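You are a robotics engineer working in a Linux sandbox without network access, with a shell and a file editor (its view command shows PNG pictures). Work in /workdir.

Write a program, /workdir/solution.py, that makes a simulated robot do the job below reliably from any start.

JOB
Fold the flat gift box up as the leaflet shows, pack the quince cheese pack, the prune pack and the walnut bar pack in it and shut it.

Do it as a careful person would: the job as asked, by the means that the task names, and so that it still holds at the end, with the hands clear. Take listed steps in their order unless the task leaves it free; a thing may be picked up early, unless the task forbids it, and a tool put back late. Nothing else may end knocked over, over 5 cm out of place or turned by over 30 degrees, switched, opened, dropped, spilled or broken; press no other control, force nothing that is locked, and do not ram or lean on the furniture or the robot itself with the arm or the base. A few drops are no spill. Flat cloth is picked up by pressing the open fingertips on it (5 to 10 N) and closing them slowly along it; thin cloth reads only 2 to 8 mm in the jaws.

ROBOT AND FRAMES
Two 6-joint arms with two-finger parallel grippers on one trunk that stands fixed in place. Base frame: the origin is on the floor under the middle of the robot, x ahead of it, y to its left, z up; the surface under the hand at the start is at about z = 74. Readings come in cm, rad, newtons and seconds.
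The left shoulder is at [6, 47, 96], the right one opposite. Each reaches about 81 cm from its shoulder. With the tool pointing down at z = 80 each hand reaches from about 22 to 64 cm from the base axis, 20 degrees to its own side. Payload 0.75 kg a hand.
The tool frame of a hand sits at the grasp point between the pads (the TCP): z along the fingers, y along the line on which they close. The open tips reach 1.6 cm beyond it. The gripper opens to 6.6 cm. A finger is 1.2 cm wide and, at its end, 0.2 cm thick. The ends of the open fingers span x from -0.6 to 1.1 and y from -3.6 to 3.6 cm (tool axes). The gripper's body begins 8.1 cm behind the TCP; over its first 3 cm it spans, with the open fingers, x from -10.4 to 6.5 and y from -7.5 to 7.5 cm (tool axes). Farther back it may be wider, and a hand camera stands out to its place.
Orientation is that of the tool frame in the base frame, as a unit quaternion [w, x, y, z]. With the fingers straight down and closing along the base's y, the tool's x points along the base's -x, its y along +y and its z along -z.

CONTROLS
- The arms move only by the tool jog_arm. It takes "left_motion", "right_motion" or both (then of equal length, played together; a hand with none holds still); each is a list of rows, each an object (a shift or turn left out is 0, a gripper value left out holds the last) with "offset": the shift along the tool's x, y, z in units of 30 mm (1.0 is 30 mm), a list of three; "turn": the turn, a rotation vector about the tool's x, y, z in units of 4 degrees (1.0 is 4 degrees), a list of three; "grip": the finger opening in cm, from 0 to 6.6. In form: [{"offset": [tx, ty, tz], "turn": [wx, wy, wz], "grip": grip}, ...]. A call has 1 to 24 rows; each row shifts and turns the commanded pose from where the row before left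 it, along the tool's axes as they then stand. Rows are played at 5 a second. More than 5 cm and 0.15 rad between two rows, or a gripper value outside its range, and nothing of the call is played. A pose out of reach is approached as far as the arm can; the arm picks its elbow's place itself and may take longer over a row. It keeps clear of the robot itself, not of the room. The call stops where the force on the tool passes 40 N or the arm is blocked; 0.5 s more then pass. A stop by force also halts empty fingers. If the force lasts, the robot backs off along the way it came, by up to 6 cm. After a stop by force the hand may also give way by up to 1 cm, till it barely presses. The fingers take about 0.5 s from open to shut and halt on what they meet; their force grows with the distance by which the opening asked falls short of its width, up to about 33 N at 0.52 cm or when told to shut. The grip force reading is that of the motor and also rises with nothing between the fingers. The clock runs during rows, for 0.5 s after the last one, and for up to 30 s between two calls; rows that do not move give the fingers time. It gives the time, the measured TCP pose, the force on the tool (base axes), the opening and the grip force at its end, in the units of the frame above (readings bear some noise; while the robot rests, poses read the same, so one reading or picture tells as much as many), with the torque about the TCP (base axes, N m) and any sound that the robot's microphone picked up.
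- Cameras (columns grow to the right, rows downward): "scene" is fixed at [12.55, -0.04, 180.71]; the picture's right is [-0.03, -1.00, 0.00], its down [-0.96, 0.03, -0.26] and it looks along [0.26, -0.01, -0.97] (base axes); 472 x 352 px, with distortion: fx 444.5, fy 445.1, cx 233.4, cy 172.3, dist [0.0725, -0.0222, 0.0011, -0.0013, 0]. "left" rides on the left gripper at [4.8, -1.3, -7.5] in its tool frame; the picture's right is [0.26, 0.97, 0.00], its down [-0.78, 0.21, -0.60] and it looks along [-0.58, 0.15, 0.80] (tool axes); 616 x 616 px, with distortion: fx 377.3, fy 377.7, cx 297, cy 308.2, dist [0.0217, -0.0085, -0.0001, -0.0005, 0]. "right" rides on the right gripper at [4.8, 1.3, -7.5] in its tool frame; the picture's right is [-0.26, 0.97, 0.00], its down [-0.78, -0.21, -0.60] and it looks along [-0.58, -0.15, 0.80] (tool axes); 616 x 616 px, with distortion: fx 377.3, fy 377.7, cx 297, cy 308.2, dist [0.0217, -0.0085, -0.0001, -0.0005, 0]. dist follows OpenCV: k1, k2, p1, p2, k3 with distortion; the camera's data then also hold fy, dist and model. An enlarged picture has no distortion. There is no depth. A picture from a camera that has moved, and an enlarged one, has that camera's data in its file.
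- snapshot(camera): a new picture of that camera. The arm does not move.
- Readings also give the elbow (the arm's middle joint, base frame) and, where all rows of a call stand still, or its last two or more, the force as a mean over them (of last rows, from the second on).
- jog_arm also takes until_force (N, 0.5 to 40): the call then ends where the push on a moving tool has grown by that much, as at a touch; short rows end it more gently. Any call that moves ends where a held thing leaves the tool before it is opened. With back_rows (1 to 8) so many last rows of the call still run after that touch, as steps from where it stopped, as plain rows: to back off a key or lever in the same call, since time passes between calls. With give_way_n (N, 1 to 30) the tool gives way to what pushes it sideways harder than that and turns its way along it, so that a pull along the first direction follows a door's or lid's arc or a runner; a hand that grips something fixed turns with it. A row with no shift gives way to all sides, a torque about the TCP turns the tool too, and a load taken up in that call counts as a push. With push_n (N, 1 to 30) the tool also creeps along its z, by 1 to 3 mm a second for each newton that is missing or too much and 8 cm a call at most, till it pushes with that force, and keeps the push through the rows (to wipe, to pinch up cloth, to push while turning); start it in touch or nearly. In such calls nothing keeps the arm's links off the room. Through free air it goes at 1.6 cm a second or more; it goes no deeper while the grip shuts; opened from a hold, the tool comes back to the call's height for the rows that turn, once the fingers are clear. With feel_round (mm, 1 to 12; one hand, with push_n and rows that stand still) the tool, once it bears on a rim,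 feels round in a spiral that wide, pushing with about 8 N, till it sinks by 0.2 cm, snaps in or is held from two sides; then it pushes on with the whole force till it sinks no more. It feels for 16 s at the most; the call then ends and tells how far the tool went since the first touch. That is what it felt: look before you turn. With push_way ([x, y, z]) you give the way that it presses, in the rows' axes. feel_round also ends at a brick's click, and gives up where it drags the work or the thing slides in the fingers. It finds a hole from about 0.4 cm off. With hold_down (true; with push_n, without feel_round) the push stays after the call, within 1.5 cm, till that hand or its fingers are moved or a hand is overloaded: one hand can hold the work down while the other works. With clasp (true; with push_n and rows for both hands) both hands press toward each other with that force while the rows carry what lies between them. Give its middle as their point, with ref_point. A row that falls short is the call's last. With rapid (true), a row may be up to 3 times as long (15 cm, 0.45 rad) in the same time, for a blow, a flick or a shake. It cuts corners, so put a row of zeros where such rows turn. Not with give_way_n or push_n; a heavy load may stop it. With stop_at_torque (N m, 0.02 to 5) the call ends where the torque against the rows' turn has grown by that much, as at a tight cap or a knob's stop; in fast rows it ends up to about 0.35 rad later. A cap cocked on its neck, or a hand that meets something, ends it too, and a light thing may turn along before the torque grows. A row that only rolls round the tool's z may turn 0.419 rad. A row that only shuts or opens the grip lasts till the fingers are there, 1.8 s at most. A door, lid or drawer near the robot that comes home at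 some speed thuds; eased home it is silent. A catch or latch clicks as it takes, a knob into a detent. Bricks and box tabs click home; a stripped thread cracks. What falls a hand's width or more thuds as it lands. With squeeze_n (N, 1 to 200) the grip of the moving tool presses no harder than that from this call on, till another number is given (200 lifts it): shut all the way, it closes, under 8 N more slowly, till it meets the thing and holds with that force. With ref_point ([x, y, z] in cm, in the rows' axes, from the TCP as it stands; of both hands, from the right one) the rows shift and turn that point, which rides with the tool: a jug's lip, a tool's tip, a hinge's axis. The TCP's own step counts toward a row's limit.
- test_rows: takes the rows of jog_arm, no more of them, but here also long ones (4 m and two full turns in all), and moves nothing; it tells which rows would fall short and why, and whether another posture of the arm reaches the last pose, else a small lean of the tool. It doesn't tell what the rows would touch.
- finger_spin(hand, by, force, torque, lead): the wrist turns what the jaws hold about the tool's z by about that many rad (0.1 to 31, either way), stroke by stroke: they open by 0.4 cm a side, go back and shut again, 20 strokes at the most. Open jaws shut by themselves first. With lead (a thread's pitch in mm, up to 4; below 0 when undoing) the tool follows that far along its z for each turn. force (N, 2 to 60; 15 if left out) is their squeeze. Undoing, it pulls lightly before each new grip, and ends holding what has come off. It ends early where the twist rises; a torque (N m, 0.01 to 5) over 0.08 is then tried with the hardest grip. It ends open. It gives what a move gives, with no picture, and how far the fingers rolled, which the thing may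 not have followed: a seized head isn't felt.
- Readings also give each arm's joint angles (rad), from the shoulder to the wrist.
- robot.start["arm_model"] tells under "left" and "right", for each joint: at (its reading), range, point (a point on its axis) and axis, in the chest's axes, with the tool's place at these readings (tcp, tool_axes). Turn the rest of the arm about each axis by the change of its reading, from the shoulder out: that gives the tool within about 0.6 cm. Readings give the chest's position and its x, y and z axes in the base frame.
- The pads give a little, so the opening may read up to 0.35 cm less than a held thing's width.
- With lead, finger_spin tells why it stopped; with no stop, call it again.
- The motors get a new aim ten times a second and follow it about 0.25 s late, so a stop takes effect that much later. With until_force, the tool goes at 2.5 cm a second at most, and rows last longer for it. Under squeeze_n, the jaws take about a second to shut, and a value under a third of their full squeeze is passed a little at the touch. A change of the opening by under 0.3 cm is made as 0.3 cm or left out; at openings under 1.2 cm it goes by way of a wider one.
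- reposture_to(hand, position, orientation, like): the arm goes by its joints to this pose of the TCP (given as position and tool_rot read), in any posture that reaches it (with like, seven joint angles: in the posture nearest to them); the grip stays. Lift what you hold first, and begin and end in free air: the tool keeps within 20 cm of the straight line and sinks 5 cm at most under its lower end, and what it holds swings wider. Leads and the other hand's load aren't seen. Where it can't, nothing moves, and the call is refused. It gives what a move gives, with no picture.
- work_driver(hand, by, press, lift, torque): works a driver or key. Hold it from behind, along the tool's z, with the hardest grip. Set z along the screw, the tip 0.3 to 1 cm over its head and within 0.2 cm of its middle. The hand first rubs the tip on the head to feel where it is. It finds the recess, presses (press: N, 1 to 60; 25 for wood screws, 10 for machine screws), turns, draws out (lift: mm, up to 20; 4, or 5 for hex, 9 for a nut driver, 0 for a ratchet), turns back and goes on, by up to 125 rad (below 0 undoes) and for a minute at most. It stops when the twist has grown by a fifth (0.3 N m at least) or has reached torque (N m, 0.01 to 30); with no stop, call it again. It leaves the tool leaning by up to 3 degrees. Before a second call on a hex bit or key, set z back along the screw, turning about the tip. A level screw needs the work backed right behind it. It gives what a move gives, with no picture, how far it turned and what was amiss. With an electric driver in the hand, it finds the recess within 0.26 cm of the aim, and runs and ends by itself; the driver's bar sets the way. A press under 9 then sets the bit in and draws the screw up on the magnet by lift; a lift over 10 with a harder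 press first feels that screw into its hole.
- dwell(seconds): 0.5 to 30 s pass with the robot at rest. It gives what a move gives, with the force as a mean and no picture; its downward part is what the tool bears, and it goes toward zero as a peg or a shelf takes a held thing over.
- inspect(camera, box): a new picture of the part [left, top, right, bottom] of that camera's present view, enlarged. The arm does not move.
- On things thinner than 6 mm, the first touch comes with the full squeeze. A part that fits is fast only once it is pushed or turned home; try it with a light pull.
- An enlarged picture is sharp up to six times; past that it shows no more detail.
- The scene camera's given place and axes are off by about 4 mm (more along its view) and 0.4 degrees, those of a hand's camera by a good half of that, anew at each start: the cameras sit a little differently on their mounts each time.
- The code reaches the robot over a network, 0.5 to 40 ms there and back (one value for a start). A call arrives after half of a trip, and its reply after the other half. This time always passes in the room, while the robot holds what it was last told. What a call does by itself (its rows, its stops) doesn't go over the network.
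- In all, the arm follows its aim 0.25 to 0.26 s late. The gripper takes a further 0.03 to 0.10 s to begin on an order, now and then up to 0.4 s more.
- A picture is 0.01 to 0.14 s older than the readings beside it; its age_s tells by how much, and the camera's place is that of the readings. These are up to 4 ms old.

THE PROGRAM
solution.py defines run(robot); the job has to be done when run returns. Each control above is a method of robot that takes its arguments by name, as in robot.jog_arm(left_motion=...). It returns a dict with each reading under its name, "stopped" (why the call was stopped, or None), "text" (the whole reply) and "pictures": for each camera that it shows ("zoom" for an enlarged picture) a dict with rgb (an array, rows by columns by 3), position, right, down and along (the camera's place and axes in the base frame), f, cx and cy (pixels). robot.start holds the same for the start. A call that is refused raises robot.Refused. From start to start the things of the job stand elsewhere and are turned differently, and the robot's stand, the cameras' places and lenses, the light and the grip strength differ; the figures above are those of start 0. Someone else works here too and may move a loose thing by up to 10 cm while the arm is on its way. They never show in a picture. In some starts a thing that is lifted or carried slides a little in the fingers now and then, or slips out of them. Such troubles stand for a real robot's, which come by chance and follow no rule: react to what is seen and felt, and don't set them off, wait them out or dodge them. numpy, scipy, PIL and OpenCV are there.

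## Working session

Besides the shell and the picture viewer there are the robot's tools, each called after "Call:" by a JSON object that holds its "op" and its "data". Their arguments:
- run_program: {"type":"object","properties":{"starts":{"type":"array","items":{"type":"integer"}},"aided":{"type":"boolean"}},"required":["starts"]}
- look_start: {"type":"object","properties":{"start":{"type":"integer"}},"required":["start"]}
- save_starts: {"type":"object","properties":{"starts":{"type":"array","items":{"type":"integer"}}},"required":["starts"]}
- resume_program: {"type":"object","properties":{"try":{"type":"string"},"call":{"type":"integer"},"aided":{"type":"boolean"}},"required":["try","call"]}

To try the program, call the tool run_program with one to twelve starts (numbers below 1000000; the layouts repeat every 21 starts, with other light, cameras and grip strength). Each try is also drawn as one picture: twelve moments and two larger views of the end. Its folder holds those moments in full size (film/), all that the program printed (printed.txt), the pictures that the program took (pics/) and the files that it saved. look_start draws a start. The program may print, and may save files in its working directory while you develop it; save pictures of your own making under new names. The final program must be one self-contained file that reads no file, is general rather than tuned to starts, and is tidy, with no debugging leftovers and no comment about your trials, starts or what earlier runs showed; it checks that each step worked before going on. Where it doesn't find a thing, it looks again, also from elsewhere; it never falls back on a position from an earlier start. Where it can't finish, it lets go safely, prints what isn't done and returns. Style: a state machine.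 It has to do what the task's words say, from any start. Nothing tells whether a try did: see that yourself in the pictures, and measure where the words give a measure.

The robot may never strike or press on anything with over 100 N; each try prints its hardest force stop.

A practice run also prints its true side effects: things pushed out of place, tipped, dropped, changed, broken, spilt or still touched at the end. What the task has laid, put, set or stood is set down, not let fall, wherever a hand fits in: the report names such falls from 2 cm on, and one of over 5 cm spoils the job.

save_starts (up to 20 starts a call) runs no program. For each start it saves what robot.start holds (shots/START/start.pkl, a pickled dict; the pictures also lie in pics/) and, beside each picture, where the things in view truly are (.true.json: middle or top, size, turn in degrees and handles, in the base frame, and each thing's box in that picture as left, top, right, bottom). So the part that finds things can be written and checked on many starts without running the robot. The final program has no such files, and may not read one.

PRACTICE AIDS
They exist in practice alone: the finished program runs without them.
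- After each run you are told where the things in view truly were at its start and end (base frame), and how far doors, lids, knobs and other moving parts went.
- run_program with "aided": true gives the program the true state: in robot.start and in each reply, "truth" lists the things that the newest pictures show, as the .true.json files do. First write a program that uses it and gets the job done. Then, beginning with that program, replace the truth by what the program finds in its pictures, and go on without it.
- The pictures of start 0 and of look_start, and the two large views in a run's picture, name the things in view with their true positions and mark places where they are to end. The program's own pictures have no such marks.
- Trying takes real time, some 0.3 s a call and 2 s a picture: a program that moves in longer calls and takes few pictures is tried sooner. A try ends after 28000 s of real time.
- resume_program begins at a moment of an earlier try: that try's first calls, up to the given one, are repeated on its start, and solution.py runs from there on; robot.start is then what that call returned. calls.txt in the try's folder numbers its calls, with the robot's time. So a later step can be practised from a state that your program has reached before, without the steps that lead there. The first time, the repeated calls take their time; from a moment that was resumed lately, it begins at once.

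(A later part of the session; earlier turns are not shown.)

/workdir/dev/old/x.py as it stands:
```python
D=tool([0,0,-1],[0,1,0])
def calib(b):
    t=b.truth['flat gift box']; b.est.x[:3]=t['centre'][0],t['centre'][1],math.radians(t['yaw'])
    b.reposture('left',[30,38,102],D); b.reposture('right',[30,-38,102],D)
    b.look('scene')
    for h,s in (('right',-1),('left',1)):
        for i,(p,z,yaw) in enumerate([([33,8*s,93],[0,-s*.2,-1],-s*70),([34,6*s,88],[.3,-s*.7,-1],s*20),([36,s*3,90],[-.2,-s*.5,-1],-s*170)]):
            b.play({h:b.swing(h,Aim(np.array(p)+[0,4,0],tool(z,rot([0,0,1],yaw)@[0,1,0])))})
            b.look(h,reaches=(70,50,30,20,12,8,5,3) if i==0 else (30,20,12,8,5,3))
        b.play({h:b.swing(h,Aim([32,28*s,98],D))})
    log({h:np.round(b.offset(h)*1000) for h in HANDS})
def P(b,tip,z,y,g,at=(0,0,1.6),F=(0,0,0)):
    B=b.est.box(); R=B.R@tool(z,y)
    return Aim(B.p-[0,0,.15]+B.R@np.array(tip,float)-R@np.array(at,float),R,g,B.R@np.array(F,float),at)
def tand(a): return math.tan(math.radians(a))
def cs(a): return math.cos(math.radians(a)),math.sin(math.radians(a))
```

```bash
cd /workdir/dev; ./l | grep -v "pack \|grasp\| down r"
```

```text
[292] look r* 0.40 48 d=[-0.2,-0.6,-0.3]   
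[296] clamp r:[-0.1,-9.1,1.7] e=[-0.1,-0.2,-0.1] F=[-3,-5,5] g=0.81 inner=95 top=86 box=35.6,5.6,-2
   choose left 1.6 (-5, 1) 
[298] look l 0.89 150 d=[-0.2,-0.4,-0.4]   
[302] lid down l:[4.3,23.1,0.2] e=[-0.3,0.1,-0.2] F=[-1,-1,15] g=6.55 back=0 lid=0 
[303] over l:[4.8,23.3,0.3] e=[0.1,0.3,-0.1] F=[10,-3,0] g=2.07 far_wing=104 box=35.2,5.5,0
[307] look l* 0.60 113 d=[-0.2,-0.3,-0.9] WRONG {back: 6/0, far_wing: 92/65} flap=67 far_wing=65 box=35.2,5.5,1
   choose left 4.7 (5, 1) 
[310] look l 0.62 41 d=[-0.2,-0.2,-0.1]  lid=-1 box=35.2,5.5,0
[314] lid down l:[-4.9,23.1,0.2] e=[-0.2,0.1,-0.1] F=[0,3,16] g=6.47 lid=0 
[315] over l:[-5.5,23.1,0.2] e=[-0.8,0.1,-0.1] F=[-12,5,22] g=2.18 near_wing=130 box=35.2,5.6,0
[319] look l* 0.10 5 d=[-0.7,-0.0,0.9] WRONG {back: 6/0, near_wing: 92/78} near_wing=78 box=35.7,5.3,-1
CK creased 319 t=764
   choose left -0.4 (0, -1) 
   place (-0.5, None)
Traceback (most recent call last):
  File "solution.py", line 1647, in run
    try: _run(robot)
         ~~~~^^^^^^^
  File "solution.py", line 1635, in run
    b.stand_lid(); b.save('stood')
    ~~~~~~~~~~~^^
  File "solution.py", line 1353, in stand_lid
    option, _ = self.arrange((35, 0), h, [(a, f) for a in (0, 15, 30) for f in (-1, 1)], way)
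                ~~~~~~~~~~~~^^^^^^^^^^^^^^^^^^^^^^^^^^^^^^^^^^^^^^^^^^^^^^^^^^^^^^^^^^^^^^^^^
  File "solution.py", line 902, in arrange
    raise Setback('no room for the hands')
<run_path>.Setback: no room for the hands
```

```bash
cd /workdir/dev; wc -l *.py; cat mk; cat e1.py; cat x.py
```

```text
  187 arms.py
   39 base.py
   72 dbg.py
   11 e1.py
  789 job.py
   40 kin.py
   37 model.py
   68 off.py
  114 plan.py
  324 see.py
    9 x.py
 1690 total
#!/usr/bin/env python3
import sys,glob,base64,pickle,py_compile,os
os.chdir('/workdir/dev'); a=sys.argv[1:]
src='\n\n'.join(open(f).read() for f in ['base.py','kin.py','model.py','see.py','plan.py','arms.py','job.py','dbg.py']+[x for x in a if x.endswith('.py')])
rest=[x for x in a if not x.endswith('.py')]
if rest:
    f=sorted(glob.glob(f'/workdir/runs/{rest[0].zfill(3)}*/ck_{rest[1]}.pkl'))[-1]; raw=open(f,'rb').read()
    src+=f'\nRESUME=({rest[1]!r},{base64.b64encode(raw)!r})\n'; print('resume',f.split('/')[-2],'call',pickle.loads(raw)['n'])
src+='''
_run=run
def run(robot):
    import traceback
    try: _run(robot)
    except Exception: log(traceback.format_exc()[-700:])
'''
open('../solution.py','w').write(src); py_compile.compile('../solution.py',doraise=True)
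CHEAT=True
def run(robot):
    b = Dbg(robot); b.room.least_y=-4.0
    b.clamp(lambda a:[a])
    b.crease_wing('far_wing'); b.crease_wing('near_wing'); b.save('creased')
    b.stand_lid(); b.save('stood')
    for n in PACKS: b.pack(n)
    b.save('packed')
    b.lower_lid(); b.save('lowered')
    b.tuck_flap(); b.save('shut')
    b.dwell(30); b.dwell(30); b.survey()
def calib(b):
    t=b.truth['flat gift box']; b.est.x[:3]=t['centre'][0],t['centre'][1],math.radians(t['yaw'])
    for h in HANDS: b.reposture(h,b.home(h).p,DOWN)
    b.whole=b.view('scene'); b.look([b.whole])
    for h,s in (('right',-1),('left',1)):
        for i,(p,z,yaw) in enumerate([([33,8*s,93],[0,-s*.2,-1],-s*70),([34,6*s,88],[.3,-s*.7,-1],s*20),([36,s*3,90],[-.2,-s*.5,-1],-s*170)]):
            b.travel(h,Aim(np.array(p)+[0,4,0],tool(z,rot([0,0,1],yaw)@[0,1,0])))
            b.look([h])
        b.travel(h,b.home(h))
```

```bash
cd /workdir/dev; cat base.py kin.py model.py
```

```text
import copy
import itertools
import math
import re
import numpy as np
import cv2
from scipy.optimize import least_squares
from scipy.spatial.transform import Rotation as Rot

def unit(v):
    v = np.asarray(v, float)
    return v / np.linalg.norm(v)
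def rotv(v): return Rot.from_rotvec(np.asarray(v, float)).as_matrix()
def rot(axis, deg): return rotv(unit(axis) * math.radians(deg))
def logR(R): return Rot.from_matrix(R).as_rotvec()
def qmat(q): return Rot.from_quat([q[1], q[2], q[3], q[0]]).as_matrix()
def matq(R):
    q = Rot.from_matrix(R).as_quat(); return [float(q[3]), float(q[0]), float(q[1]), float(q[2])]
def tool(z, y):
    z = unit(z); y = np.asarray(y, float); y = unit(y - z * (y @ z))
    return np.column_stack([np.cross(y, z), y, z])
def tand(a):
    return math.tan(math.radians(a))


def polar(a):
    return math.cos(math.radians(a)), math.sin(math.radians(a))
def f1(v, n=1): return np.round(np.asarray(v, float), n).tolist()

def log(*a):
    with open('log.txt', 'a') as f: print(*a, file=f)
SHORT = {'left side': 'near', 'right side': 'far', 'left front ear': 'near_fe', 'right front ear': 'far_fe', 'left back ear': 'near_be', 'right back ear': 'far_be', 'front wall': 'front', 'wall top': 'top', 'inner wall': 'inner', 'back wall': 'back', 'lid': 'lid', 'left lid wing': 'near_wing', 'right lid wing': 'far_wing', 'lid flap': 'flap'}
def project(pic, P):
    P = np.atleast_2d(np.asarray(P, float)) - pic['position']
    z = P @ pic['along']; x = P @ pic['right'] / z; y = P @ pic['down'] / z
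    if 'dist' in pic:
        k1, k2, p1, p2, k3 = pic['dist']; r2 = x * x + y * y; k = 1 + r2 * (k1 + r2 * (k2 + r2 * k3))
        x, y = x * k + 2 * p1 * x * y + p2 * (r2 + 2 * x * x), y * k + p1 * (r2 + 2 * y * y) + 2 * p2 * x * y
    return np.column_stack([pic['f'] * x + pic['cx'], pic.get('fy', pic['f']) * y + pic['cy']])
UPPER, UPPER_BEND, FORE, WRIST = 30.594, 0.1974, 30.0, 19.97
LIMITS = np.array([[-3.054, 3.054], [-1.815, 1.2217], [0.035, 3.106], [-3.054, 3.054], [-1.832, 2.199], [-3.054, 3.054]])
SHOULDER = np.array([6.0, -47.0, 96.0])
MIRROR = {'left': np.diag([1.0, -1.0, 1.0]), 'right': np.eye(3)}
TOOL0 = np.array([[0.0, 0, 1], [0, 1, 0], [-1, 0, 0]])
def Rx(a): c, s = math.cos(a), math.sin(a); return np.array([[1, 0, 0], [0, c, -s], [0, s, c]])
def Ry(a): c, s = math.cos(a), math.sin(a); return np.array([[c, 0, s], [0, 1, 0], [-s, 0, c]])
def Rz(a): c, s = math.cos(a), math.sin(a); return np.array([[c, -s, 0], [s, c, 0], [0, 0, 1]])
def fk(h, q, full=False):
    M = MIRROR[h]; A = Rz(q[0])
    e = SHOULDER + A @ Ry(q[1] + UPPER_BEND) @ [0, 0, UPPER]
    F = A @ Ry(q[1] + q[2] - math.pi / 2); w = e + F[:, 0] * FORE
    G = F @ Rx(q[3]); H = G @ Ry(q[4]); R = H @ Rx(q[5]) @ TOOL0
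    p = w + R[:, 2] * WRIST
    if full:
        s = -1 if h == 'left' else 1
        axes = [s * M @ a for a in (A[:, 2], A[:, 1], A[:, 1], F[:, 0], G[:, 1], H[:, 0])]
        pts = [M @ a for a in (SHOULDER, SHOULDER, e, w, w, w)]
        return M @ p, M @ R @ M, np.array(axes), np.array(pts)
    return M @ p, M @ R @ M
def ik(h, p, R, near=None):
    M = MIRROR[h]; p = M @ p; R = M @ R @ M
    w = p - R[:, 2] * WRIST - SHOULDER
    q0 = math.atan2(w[1], w[0]); r = math.hypot(w[0], w[1]); d = math.hypot(r, w[2])
    c = (d * d - UPPER ** 2 - FORE ** 2) / (2 * UPPER * FORE)
    if abs(c) > 1: return None
    bend = math.acos(c)
    q1 = math.atan2(r, w[2]) - math.atan2(FORE * math.sin(bend), UPPER + FORE * c) - UPPER_BEND
    q2 = bend + UPPER_BEND
    W = (Rz(q0) @ Ry(q1 + q2 - math.pi / 2)).T @ R @ TOOL0.T
    b = math.acos(max(-1, min(1, W[0, 0])))
    sols = [np.array([q0, q1, q2, math.atan2(s * W[1, 0], -s * W[2, 0]), s * b, math.atan2(s * W[0, 1], s * W[0, 2])]) for s in (1, -1)]
    if near is None: return sols[0]
    for q in sols:
        for i in (3, 5): q[i] = near[i] + (q[i] - near[i] + math.pi) % (2 * math.pi) - math.pi
    return min(sols, key=lambda q: np.abs(q - near).sum())
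def jac(h, q):
    p, R, ax, pt = fk(h, q, True)
    return np.vstack([np.cross(ax, p - pt).T, ax.T])
def joints(r, h): return np.delete(np.array(r[h + '_joint angles'], float), 2)
CARD = 0.3
def _mirror(poly): return [(-x, y) for x, y in poly][::-1]
def _flip(poly): return [(x, -y) for x, y in poly][::-1]
def _sym(half): return list(half) + _mirror(half)
_SIDE = [(8.65, -8.83), (13.72, -8.83), (13.72, 8.83), (8.65, 8.83)]
_FEAR = [(8.97, -14.72), (12.5, -14.72), (13.5, -12.73), (13.5, -8.83), (8.97, -8.83)]
_BEAR = [(8.97, 8.83), (13.5, 8.83), (13.5, 12.55), (12.5, 14.52), (8.97, 14.52)]
_WING = [(8.25, 14.8), (9.05, 14.97), (9.85, 15.5), (10.65, 16.45), (11.5, 17.8), (12.4, 19.45), (12.4, 28.95), (8.25, 30.55)]
# name: parent, a point of the crease, its axis, outline (anticlockwise, in the flat blank)
PANELS = {
    'base': (None, None, None, _sym([(8.65, -9.16), (8.65, 9.16)])),
    'far': ('base', (8.65, 0), (0, -1), _SIDE),
    'near': ('base', (-8.65, 0), (0, 1), _mirror(_SIDE)),
    'far_fe': ('far', (0, -8.83), (-1, 0), _FEAR),
    'near_fe': ('near', (0, -8.83), (-1, 0), _mirror(_FEAR)),
    'far_be': ('far', (0, 8.83), (1, 0), _BEAR),
    'near_be': ('near', (0, 8.83), (1, 0), _mirror(_BEAR)),
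    'front': ('base', (0, -9.16), (-1, 0), _sym([(8.72, -14.26), (8.72, -9.16)])),
    'top': ('front', (0, -14.26), (-1, 0), _sym([(8.35, -14.93), (8.35, -14.26)])),
    'inner': ('top', (0, -14.93), (-1, 0), _sym([(3.0, -19.72), (3.2, -20.04), (6.25, -20.04), (6.45, -19.72), (8.03, -19.72), (8.33, -14.93)])),
    'back': ('base', (0, 9.16), (1, 0), _sym([(8.62, 9.16), (8.62, 14.26)])),
    'lid': ('back', (0, 14.26), (1, 0), _sym([(8.22, 14.26), (8.22, 31.3)])),
    'far_wing': ('lid', (8.25, 0), (0, -1), _WING),
    'near_wing': ('lid', (-8.25, 0), (0, 1), _mirror(_WING)),
    'flap': ('lid', (0, 31.3), (1, 0), _sym([(7.68, 31.3), (6.5, 35.5)])),
}
def panel_frames(ang):
    """Each panel's (R, t): flat blank coordinates (z = 0 in mid card) to box coordinates."""
    tipped, pivot = Rx(math.radians(ang.get('tilt', 0.0))), np.array([0, -9.31, -CARD / 2])
    out = {'base': (tipped, pivot - tipped @ pivot)}
    for n, (par, pt, ax, _) in PANELS.items():
        if par is None: continue
        a = math.radians(ang.get(n, 0.0)); c = np.array([pt[0], pt[1], 0.0])
        Q = Rx(a * ax[0]) if ax[0] else Ry(a * ax[1])
        R, t = out[par]
        out[n] = (R @ Q, t + R @ (c - Q @ c))
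    return out
```

```bash
cd /workdir/dev; cat see.py
```

```text
HINGES = [n for n in PANELS if n != 'base']
SLOTS = [[(s * 2.9, -8.69), (s * 6.55, -8.69), (s * 6.55, -8.22), (s * 2.9, -8.22)][::-s] for s in (1, -1)]
def inside(poly, x, y):
    poly = np.asarray(poly); ax, ay = poly[:, 0, None], poly[:, 1, None]
    bx, by = np.roll(ax, -1, 0), np.roll(ay, -1, 0)
    cross = ((ay > y) != (by > y)) & (x < (bx - ax) * (y - ay) / (by - ay + 1e-12) + ax)
    return cross.sum(0) % 2 == 1
def rim_samples(gap=0.45):
    """Points along the panels' edges: panel, place, outward normal, and whether a crease runs there."""
    rows = []
    for k, (name, (_, _, _, poly)) in enumerate(PANELS.items()):
        for loop in [poly] + (SLOTS if name == 'base' else []):
            for a, b in zip(loop, loop[1:] + loop[:1]):
                a, b = np.array(a), np.array(b); L = np.linalg.norm(b - a)
                n = np.array([b[1] - a[1], a[0] - b[0]]) / L
                m = max(1, int(L / gap))
                if L > 0.6: rows += [(k, *(a + (b - a) * (i + .5) / m), *n) for i in range(m)]
    rows = np.array(rows); k = rows[:, 0].astype(int); P, N = rows[:, 1:3], rows[:, 3:5]
    other = np.full(len(k), -1)
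    for j, (_, _, _, poly) in enumerate(PANELS.values()):
        other[inside(poly, *(P + N * 0.06).T) & (k != j)] = j
    other[(k == 0) & (np.abs(P[:, 0]) < 7) & (np.abs(P[:, 1]) < 9)] = -1
    return k, P, N, other
RIM = rim_samples()
class Box:
    def __init__(self, x, y, yaw, z=74.15):
        self.p = np.array([x, y, z], float); self.R = Rz(yaw); self.ang = {n: 0.0 for n in HINGES}
    def copy(self):
        b = Box(0, 0, 0); b.p, b.R, b.ang = self.p.copy(), self.R.copy(), dict(self.ang); return b
    def bent(self, folds):
        box = self.copy()
        box.ang.update(folds)
        return box
    @property
    def yaw(self): return math.atan2(self.R[1, 0], self.R[0, 0])
    def frames(self):
        f = panel_frames(self.ang)
        return np.array([self.R @ f[n][0] for n in PANELS]), np.array([self.p + self.R @ f[n][1] for n in PANELS])
    def point(self, name, x, y, z=0.0):
        R, t = panel_frames(self.ang)[name]
        return self.p + self.R @ (R @ [x, y, z] + t)
class View:
    """A picture with its camera's place (p, R), which the estimate keeps up to date."""
    def __init__(self, pic, cam, q=None, tool=None):
        self.pic, self.cam, self.q, self.tool = pic, cam, q, tool
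        self.screens = np.zeros((0, 4))
        self.R0 = Rot.from_matrix(np.column_stack([pic['right'], pic['down'], pic['along']])).as_matrix(); self.p0 = np.array(pic['position'], float)
        self.p, self.R = self.p0, self.R0
        rgb = cv2.GaussianBlur(pic['rgb'].astype(np.float32), (0, 0), 0.8) + 6
        self.warm = np.log(rgb[..., 0] / rgb[..., 2]); self.light = np.log(rgb[..., 0] + rgb[..., 1])
        self.h, self.w = self.warm.shape
    def place(self): return self.p, self.R
    def project(self, P):
        C = (np.atleast_2d(P) - self.p) @ self.R; pic = self.pic
        z = np.maximum(C[:, 2], 0.5); x, y = C[:, 0] / z, C[:, 1] / z
        if 'dist' in pic:
            k1, k2, p1, p2, k3 = pic['dist']; r2 = np.minimum(x * x + y * y, 2.0); k = 1 + r2 * (k1 + r2 * (k2 + r2 * k3))
            x, y = x * k + 2 * p1 * x * y + p2 * (r2 + 2 * x * x), y * k + p1 * (r2 + 2 * y * y) + 2 * p2 * x * y
        return np.column_stack([pic['f'] * x + pic['cx'], pic.get('fy', pic['f']) * y + pic['cy']])
    def rays(self, u):
        pic = self.pic; u = np.atleast_2d(np.asarray(u, float))
        K = np.array([[pic['f'], 0, pic['cx']], [0, pic.get('fy', pic['f']), pic['cy']], [0, 0, 1]])
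        xy = cv2.undistortPoints(u[:, None, :], K, np.array(pic.get('dist', np.zeros(5)), float))[:, 0]
        return np.column_stack([xy, np.ones(len(xy))]) @ self.place()[1].T
    def on_plane(self, u, z):
        p = self.place()[0]; d = self.rays(u)
        return p + d * ((z - p[2]) / d[:, 2])[:, None]
    def screened(self, W):
        d, c = W - self.p, self.screens[:, :3] - self.p
        far = np.linalg.norm(d, axis=1)[:, None]
        along = d / far @ c.T; t = np.clip(along, 0, far)
        return ((c * c).sum(1) - 2 * t * along + t * t < self.screens[:, 3] ** 2).any(1)
    def sample(self, img, u):
        u = u.astype(np.float32)
        return cv2.remap(img, u[..., 0], u[..., 1], cv2.INTER_LINEAR, borderMode=cv2.BORDER_REPLICATE)
def ray_hits(Rs, ts, eye, P):
    """For each panel, the fraction of the way from eye to P at which the ray passes through it (inf if it doesn't)."""
    out = np.full((len(Rs), len(P)), np.inf)
    for j, (_, _, _, poly) in enumerate(PANELS.values()):
        o = (eye - ts[j]) @ Rs[j]; d = (P - eye) @ Rs[j]
        s = -o[2] / np.where(np.abs(d[:, 2]) < 1e-9, 1e-9, d[:, 2])
        ok = (s > 0) & inside(poly, o[0] + s * d[:, 0], o[1] + s * d[:, 1])
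        out[j, ok] = s[ok]
    return out
def visible_rim(box, view):
    """The rim points in sight: panel, place in it, picture point, picture normal, and whether card lies behind."""
    k, P, N, other = RIM; Rs, ts = box.frames(); eye, cam = view.place()
    L = np.column_stack([P, np.zeros(len(P))]); W = np.einsum('nij,nj->ni', Rs[k], L) + ts[k]
    out = np.einsum('nij,nj->ni', Rs[k][:, :, :2], N); up = Rs[k][:, :, 2]; along = np.cross(up, out)
    side = np.cross(along, W - eye); side /= np.linalg.norm(side, axis=1)[:, None]
    side *= np.sign((side * out).sum(1))[:, None]
    L[:, 2] = np.sign((side * up).sum(1)) * CARD / 2; W = W + up * L[:, 2:]
    u = view.project(W); n = view.project(W + side * 0.05) - u; t = view.project(W + along * 0.05) - u
    t /= np.linalg.norm(t, axis=1)[:, None] + 1e-9; t = np.column_stack([t[:, 1], -t[:, 0]]); n = t * np.sign((t * n).sum(1))[:, None]
    ok = ((W - eye) @ cam[:, 2] > 3) & (u > 4).all(1) & (u[:, 0] < view.w - 5) & (u[:, 1] < view.h - 5)
    depth = np.linalg.norm(W - eye, axis=1); ok &= ~view.screened(W)
    hits = ray_hits(Rs, ts, eye, W + side * 0.1); hits[k, np.arange(len(k))] = np.inf
    ok &= ~((hits.min(0) - 1) * depth < -0.25)
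    backed = np.isfinite(ray_hits(Rs, ts, eye, W + side * 0.2)).any(0) | np.isfinite(ray_hits(Rs, ts, eye, W + side * 0.6)).any(0)
    bent = np.abs((Rs[k][:, :, 2] * Rs[other][:, :, 2]).sum(1)) < 0.8
    ok &= (other < 0) | (bent & (~backed | (other > k)))
    ok &= ~(backed & (np.abs(hits.min(0) - 1) * depth < 0.5) & (other < 0) & (np.abs(up[:, 2]) > 0.95))
    return k[ok], L[ok], u[ok], n[ok], backed[ok]
def find_edges(view, u, n, backed, reach):
    """Seeks the card's edge along each normal; gives the offset in pixels and a weight."""
    s = np.arange(-reach - 3, reach + 4, 1.0); line = u[:, None, :] + n[:, None, :] * s[None, :, None]
    warm, light = view.sample(view.warm, line), view.sample(view.light, line)
    mid = slice(3, -3); near = np.exp(-0.5 * (s[mid] / (0.8 * reach + 1)) ** 2)
    drop = warm[:, 2:-4] - warm[:, 4:-2]
    clear = (warm[:, :-6] > 0.1) & (warm[:, 6:] < -0.1) & (warm[:, :-6] - warm[:, 6:] > 0.45)
    step = np.abs(light[:, 2:-4] - light[:, 4:-2])
    both = (warm[:, :-6] > 0.25) & (warm[:, 6:] > 0.25) & (step > 0.04)
    raw = np.where(backed[:, None], step, drop)
    score = np.where(backed[:, None], np.minimum(step, 0.3) * both, drop * clear) * near
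    score *= (line[:, mid] > 2).all(2) & (line[:, mid, 0] < view.w - 3) & (line[:, mid, 1] < view.h - 3)
    score[:, 1:-1] *= (raw[:, 1:-1] >= raw[:, :-2]) & (raw[:, 1:-1] >= raw[:, 2:]); score[:, [0, -1]] = 0
    i = np.clip(score.argmax(1), 1, score.shape[1] - 2); r = np.arange(len(u))
    a, b, c = raw[r, i - 1], raw[r, i], raw[r, i + 1]
    off = s[mid][i] + np.clip(0.5 * (a - c) / np.minimum(a - 2 * b + c, -1e-6), -0.5, 0.5)
    return off, (score[r, i] > 0) * np.where(backed, 0.4, 1.0)
PLACE, ANGLES, SCENE = slice(0, 3), slice(3, 17), slice(17, 23)
OFFSET = {'left': slice(23, 29), 'right': slice(41, 47)}
MOUNT = {'left': slice(29, 35), 'right': slice(47, 53)}
LOCAL = {'left': slice(35, 41), 'right': slice(53, 59)}
LOCAL_SD = np.repeat([0.08, 0.003], 3)
BELOW = {n: [k for k, m in enumerate(PANELS) if n in (m, PANELS[m][0], PANELS[m][0] and PANELS[PANELS[m][0]][0], PANELS[m][0] and PANELS[PANELS[m][0]][0] and PANELS[PANELS[PANELS[m][0]][0]][0])] for n in HINGES}
class Estimate:
    """The box's place and folds, with the errors of the arms' readings and of the cameras' places: mean x, covariance C."""
    tilt = 0.0
    def __init__(self, table=74.0):
        self.x = np.zeros(59); sd = np.zeros(59); self.table = table
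        sd[PLACE] = 3, 3, 0.1; sd[ANGLES] = 0.2; sd[SCENE] = 0.4, 0.4, 0.6, 0.007, 0.007, 0.007
        for h in OFFSET:
            sd[OFFSET[h]] = 0.012, 0.006, 0.008, 0.055, 0.03, 0.06; sd[MOUNT[h]] = np.repeat([0.2, 0.004], 3); sd[LOCAL[h]] = LOCAL_SD
        self.C = np.diag(sd ** 2); self.seen_at = {}
    def box(self, x=None):
        x = self.x if x is None else x
        b = Box(*x[PLACE], self.table + CARD / 2); b.ang = dict(zip(HINGES, x[ANGLES]), tilt=self.tilt); return b
    def index(self, name): return 3 + HINGES.index(name)
    def reset(self, i, value, sd):
        if value is not None: self.x[i] = value
        self.C[i, :] = self.C[:, i] = 0; self.C[i, i] = sd ** 2
    def expect(self, sd=5.0, **angles):
        for name, a in angles.items(): self.reset(self.index(name), a, sd)
    def loosen(self, cm, deg):
        self.C[PLACE, PLACE] += np.diag([cm, cm, math.radians(deg)]) ** 2
    def sd(self, name): return math.sqrt(self.C[self.index(name), self.index(name)])
    def kept(self, h, q):
        if h not in self.seen_at: return 0.0
        return math.exp(-np.sum(((q - self.seen_at[h]) / [0.3, 0.3, 0.5, 0.7, 0.7, 1.0]) ** 2))
    def true_pose(self, h, q, x=None, kept=None):
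        x = self.x if x is None else x; e = x[LOCAL[h]] * (self.kept(h, q) if kept is None else kept)
        p, R = fk(h, q + x[OFFSET[h]])
        return p + e[:3], rotv(e[3:]) @ R
    def camera(self, view, x):
        if view.cam == 'scene': return view.p0 + x[SCENE][:3], rotv(x[SCENE][3:]) @ view.R0
        p, R = self.true_pose(view.cam, view.q, x, 1.0); m = x[MOUNT[view.cam]]; p0, R0 = view.tool
        return p + R @ (R0.T @ (view.p0 - p0) + m[:3]), R @ rotv(m[3:]) @ R0.T @ view.R0
    def admit(self, view):
        h = view.cam
        if h != 'scene':
            k = self.kept(h, view.q); s = LOCAL[h]; self.seen_at[h] = view.q
            self.x[s] *= k; self.C[s, :] *= k; self.C[:, s] *= k; self.C[s, s] += np.diag(LOCAL_SD ** 2) * (1 - k * k + 0.01)
        view.p, view.R = self.camera(view, self.x)
        return view
    def slopes(self, view, x, box, k, W, n):
        """How far each rim point W of panel k moves along its picture normal n for each unknown."""
        u = view.project(W)
        g = np.column_stack([((view.project(W + 0.01 * e) - u) * n).sum(1) / 0.01 for e in np.eye(3)])
        J = np.zeros((len(W), len(x))); J[:, :2] = g[:, :2]; J[:, 2] = np.cross(W - box.p, g)[:, 2]
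        Rs, ts = box.frames()
        for j, name in enumerate(HINGES):
            _, pt, ax, _ = PANELS[name]; m = np.isin(k, BELOW[name])
            J[m, 3 + j] = np.cross(W[m] - Rs[j + 1] @ [*pt, 0] - ts[j + 1], g[m]) @ (Rs[j + 1] @ [*ax, 0]) * math.pi / 180
        G = -np.column_stack([g, np.cross(W - view.p, g)])
        h = view.cam
        for i in np.r_[SCENE] if h == 'scene' else np.r_[OFFSET[h], MOUNT[h], LOCAL[h]]:
            y = x.copy(); y[i] += 1e-4; p, R = self.camera(view, y)
            J[:, i] = G @ np.r_[p - view.p, logR(R @ view.R.T)] / 1e-4
        return J
    def scan(self, views, x, name, low, high):
        """The angle of one fold at which most of the rim beyond it lies on edges in the pictures."""
        x, angles, scores = x.copy(), np.arange(low, high + 1, 3.0), []
        for a in angles:
            x[self.index(name)] = a; box = self.box(x); score = 0
            for w in views:
                k, _, u, n, backed = visible_rim(box, w); m = np.isin(k, BELOW[name])
                if m.any():
                    off, wt = find_edges(w, u[m], n[m], backed[m], 7)
                    score += (wt * np.exp(-(off / 4.5) ** 2) - 0.15 * (1 - 0.6 * backed[m])).sum()
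            scores.append(score)
        return angles[np.argmax(scores)], max(scores)
    def fit(self, views, reaches=(20, 12, 8, 5, 4, 3), x=None, skip=()):
        """Fits everything to the card's edges in these views; gives mean, covariance and the share of the rim that matched."""
        x = (self.x if x is None else x).copy(); info = np.linalg.inv(self.C)
        for reach in reaches:
            box = self.box(x); found = []
            for w in views:
                w.p, w.R = self.camera(w, x)
                k, L, u, n, backed = visible_rim(box, w)
                keep = ~np.isin(k, skip); k, L, u, n, backed = k[keep], L[keep], u[keep], n[keep], backed[keep]
                if len(k) == 0: continue
                r = max(3, int(reach * (0.5 if w.cam == 'scene' and 'dist' in w.pic else 1)))
                off, wt = find_edges(w, u, n, backed, r)
                found.append((w, k, L, u + n * off[:, None], n, wt * (~backed | (reach <= 12)), backed, r))
            for inner in range(3):
                box = self.box(x); Rs, ts = box.frames(); H = info.copy(); g = info @ (self.x - x); good = total = 0
                for w, k, L, target, n, wt, backed, r in found:
                    w.p, w.R = self.camera(w, x); W = np.einsum('nij,nj->ni', Rs[k], L) + ts[k]
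                    miss = ((w.project(W) - target) * n).sum(1); J = self.slopes(w, x, box, k, W, n)
                    weight = wt / (1 + (miss / max(1.0, r / (2 + 2 * inner))) ** 2) ** 2 / (3 * max(1, r / 6)) ** 2
                    H += J.T @ (J * weight[:, None]); g -= J.T @ (weight * miss); w.match = (k, target, miss, wt, backed)
                    good += (wt * (np.abs(miss) < 1.5)).sum(); total += (1 - 0.6 * backed).sum()
                x += np.linalg.solve(H, g)
        for w in views: w.p, w.R = self.camera(w, x)
        C = np.linalg.inv(H)
        return x, (C + C.T) / 2, good / max(total, 1), good


CELL = 0.5
MAP_LOW, MAP_SHAPE = np.array([5.0, -70.0]), (160, 290)


def plan_points(z):
    """The cells of the table's map as points at this height; rows run along x, columns along y."""
    i, j = np.indices(MAP_SHAPE)
    return np.column_stack([MAP_LOW[0] + CELL * i.ravel(), MAP_LOW[1] + CELL * j.ravel(), np.full(i.size, z)])


def plan_view(view, z):
    """The picture's colours on the table's map, and which cells are in sight."""
    P = plan_points(z)
    u = view.project(P)
    seen = (u > 1).all(1) & (u < [view.w - 2, view.h - 2]).all(1) & ~view.screened(P)
    return view.sample(view.pic['rgb'], u.reshape(*MAP_SHAPE, 2)).astype(np.float32), seen.reshape(MAP_SHAPE)


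def find_box(view, box, turns):
    """The place (x, y, yaw) at which the box's outline best parts card from table, and how well it does, up to 1."""
    rgb, seen = plan_view(view, box.p[2])
    warm = np.log((rgb[..., 0] + 6) / (rgb[..., 2] + 6))
    card = ((warm > 0.25) * 1.0 - (warm < -0.1)) * seen
    half, best = 84, (-1e9, None)
    padded = np.pad(card.astype(np.float32), half)
    for turn in turns:
        turned = box.copy()
        turned.R = Rz(box.yaw + math.radians(turn))
        shape = np.zeros((2 * half + 1,) * 2, np.uint8)
        for R, t, panel in zip(*turned.frames(), PANELS.values()):
            P = np.array([t + R @ [*c, 0] for c in panel[3]])
            P = view.p + (P - view.p) * ((box.p[2] - view.p[2]) / (P[:, 2] - view.p[2]))[:, None]
            cv2.fillPoly(shape, [np.round(((P - box.p)[:, 1::-1] / CELL + half) * 16).astype(np.int32)], 1, shift=4)
        kernel = np.ones((7, 7), np.uint8)
        weights = 0.15 * shape + (shape - cv2.erode(shape, kernel)) - (cv2.dilate(shape, kernel) - shape).astype(float)
        score = cv2.matchTemplate(padded, weights.astype(np.float32), cv2.TM_CCORR) / np.abs(weights).sum()
        i, j = np.unravel_index(score.argmax(), score.shape)
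        best = max(best, (score[i, j], (*(MAP_LOW + CELL * np.array([i, j])), turned.yaw)))
    return best[1], best[0]


PACKS = {'quince': (7.0, 4.5, 2.2), 'prune': (8.5, 4.8, 2.2), 'walnut': (8.0, 4.0, 2.0)}
CUBE = np.array(list(itertools.product((-0.5, 0.5), (-0.5, 0.5), (0, 1))))


class Pack:
    """A pack whose size is its length, its width and its height as it lies."""

    def __init__(self, name, x, y, yaw, floor, size=None):
        self.name, self.p, self.yaw = name, np.array([x, y, floor], float), yaw
        self.size = np.array(PACKS[name] if size is None else size)

    def corners(self, margin=0.0):
        return self.p + (CUBE * (self.size + [2 * margin, 2 * margin, 0])) @ Rz(self.yaw).T

    def balls(self):
        spots = np.array([[u, v, 0.5] for u in (-0.33, 0, 0.33) for v in (-0.22, 0.22)]) * self.size
        return np.column_stack([self.p + spots @ Rz(self.yaw).T, np.full(6, 2.0)])

    def covers(self, P, margin=0.0):
        return (np.abs((P - self.p) @ Rz(self.yaw))[:, :2] < self.size[:2] / 2 + margin).all(1)


def pack_tint(name, rgb):
    """About 1 where a pixel has the pack's colour, 0 on the table, the card and the labels."""
    r, g, b = np.moveaxis(np.log(cv2.GaussianBlur(rgb.astype(np.float32), (0, 0), 0.6) + 6), -1, 0)
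    warm, green = r - b, g - (r + b) / 2
    tints = {'quince': (warm - 0.62) / 0.35 * (green > -0.06), 'prune': -green / 0.28 * (warm < 0.3), 'walnut': (green - 0.22 * np.maximum(warm, 0)) / 0.24}
    return np.clip(tints[name], 0, 1)


def find_pack(view, name, floor_at, allowed):
    """The pack whose outline best fits its colour in the allowed part of the map, and the share of the outline that fits."""
    tint = pack_tint(name, view.pic['rgb'])
    P = plan_points(floor_at(None) + 1.8)
    u = view.project(P)
    seen = (u > 1).all(1) & (u < [view.w - 2, view.h - 2]).all(1) & allowed(P)
    mapped = np.pad(view.sample(tint, u.reshape(*MAP_SHAPE, 2)) * seen.reshape(MAP_SHAPE), 16).astype(np.float32)
    cells = np.column_stack([*(np.indices((33, 33)).reshape(2, -1) - 16) * CELL, np.zeros(33 * 33)])
    best = (0.12, None)
    for yaw in np.radians(range(0, 180, 12)):
        core, body, near, far = (Pack(name, 0, 0, yaw, 0).covers(cells, m) for m in (-1.1, 0.1, 1.0, 2.5))
        ring, around = body & ~core, far & ~near
        score = cv2.matchTemplate(mapped, (ring / ring.sum() - 1.5 * around / around.sum()).reshape(33, 33).astype(np.float32), cv2.TM_CCORR)
        if score.max() > best[0]:
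            best = score.max(), (*(MAP_LOW + CELL * np.array(np.unravel_index(score.argmax(), score.shape))), yaw)
    if best[1] is None:
        return None, 0.0
    rough = Pack(name, *best[1], floor_at(best[1][:2]))
    level = rough.p[2] + 1.5
    points = view.on_plane(np.argwhere(tint > 0.45)[:, ::-1], level)
    count, labels = cv2.connectedComponents((tint > 0.45).astype(np.uint8))
    labels = labels[tint > 0.45]
    sizes = np.bincount(labels[rough.covers(points, 0.5)], minlength=count)
    points = points[(sizes[labels] > 0.1 * sizes.max()) & rough.covers(points, 3.0)]
    ways = np.array([[*polar(a), 0] for a in range(0, 360, 12)])
    fits = []
    for size in (rough.size, rough.size[[0, 2, 1]]):
        def misses(v):
            C = Pack(name, *v[:3], rough.p[2], size).corners() - view.p
            outline = view.p + C * ((level - view.p[2]) / C[:, 2:])
            return np.r_[(points @ ways.T).max(0) - (outline @ ways.T).max(0) - v[3], 2 * (v[3] + 0.1)]
        fit = least_squares(misses, [*rough.p[:2], rough.yaw, -0.1], loss='cauchy', f_scale=0.15)
        fits.append((np.mean(np.abs(fit.fun) < 0.3) - 0.15 * len(fits), Pack(name, *fit.x[:3], rough.p[2], size)))
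    return max(fits, key=lambda f: f[0])[::-1]
```

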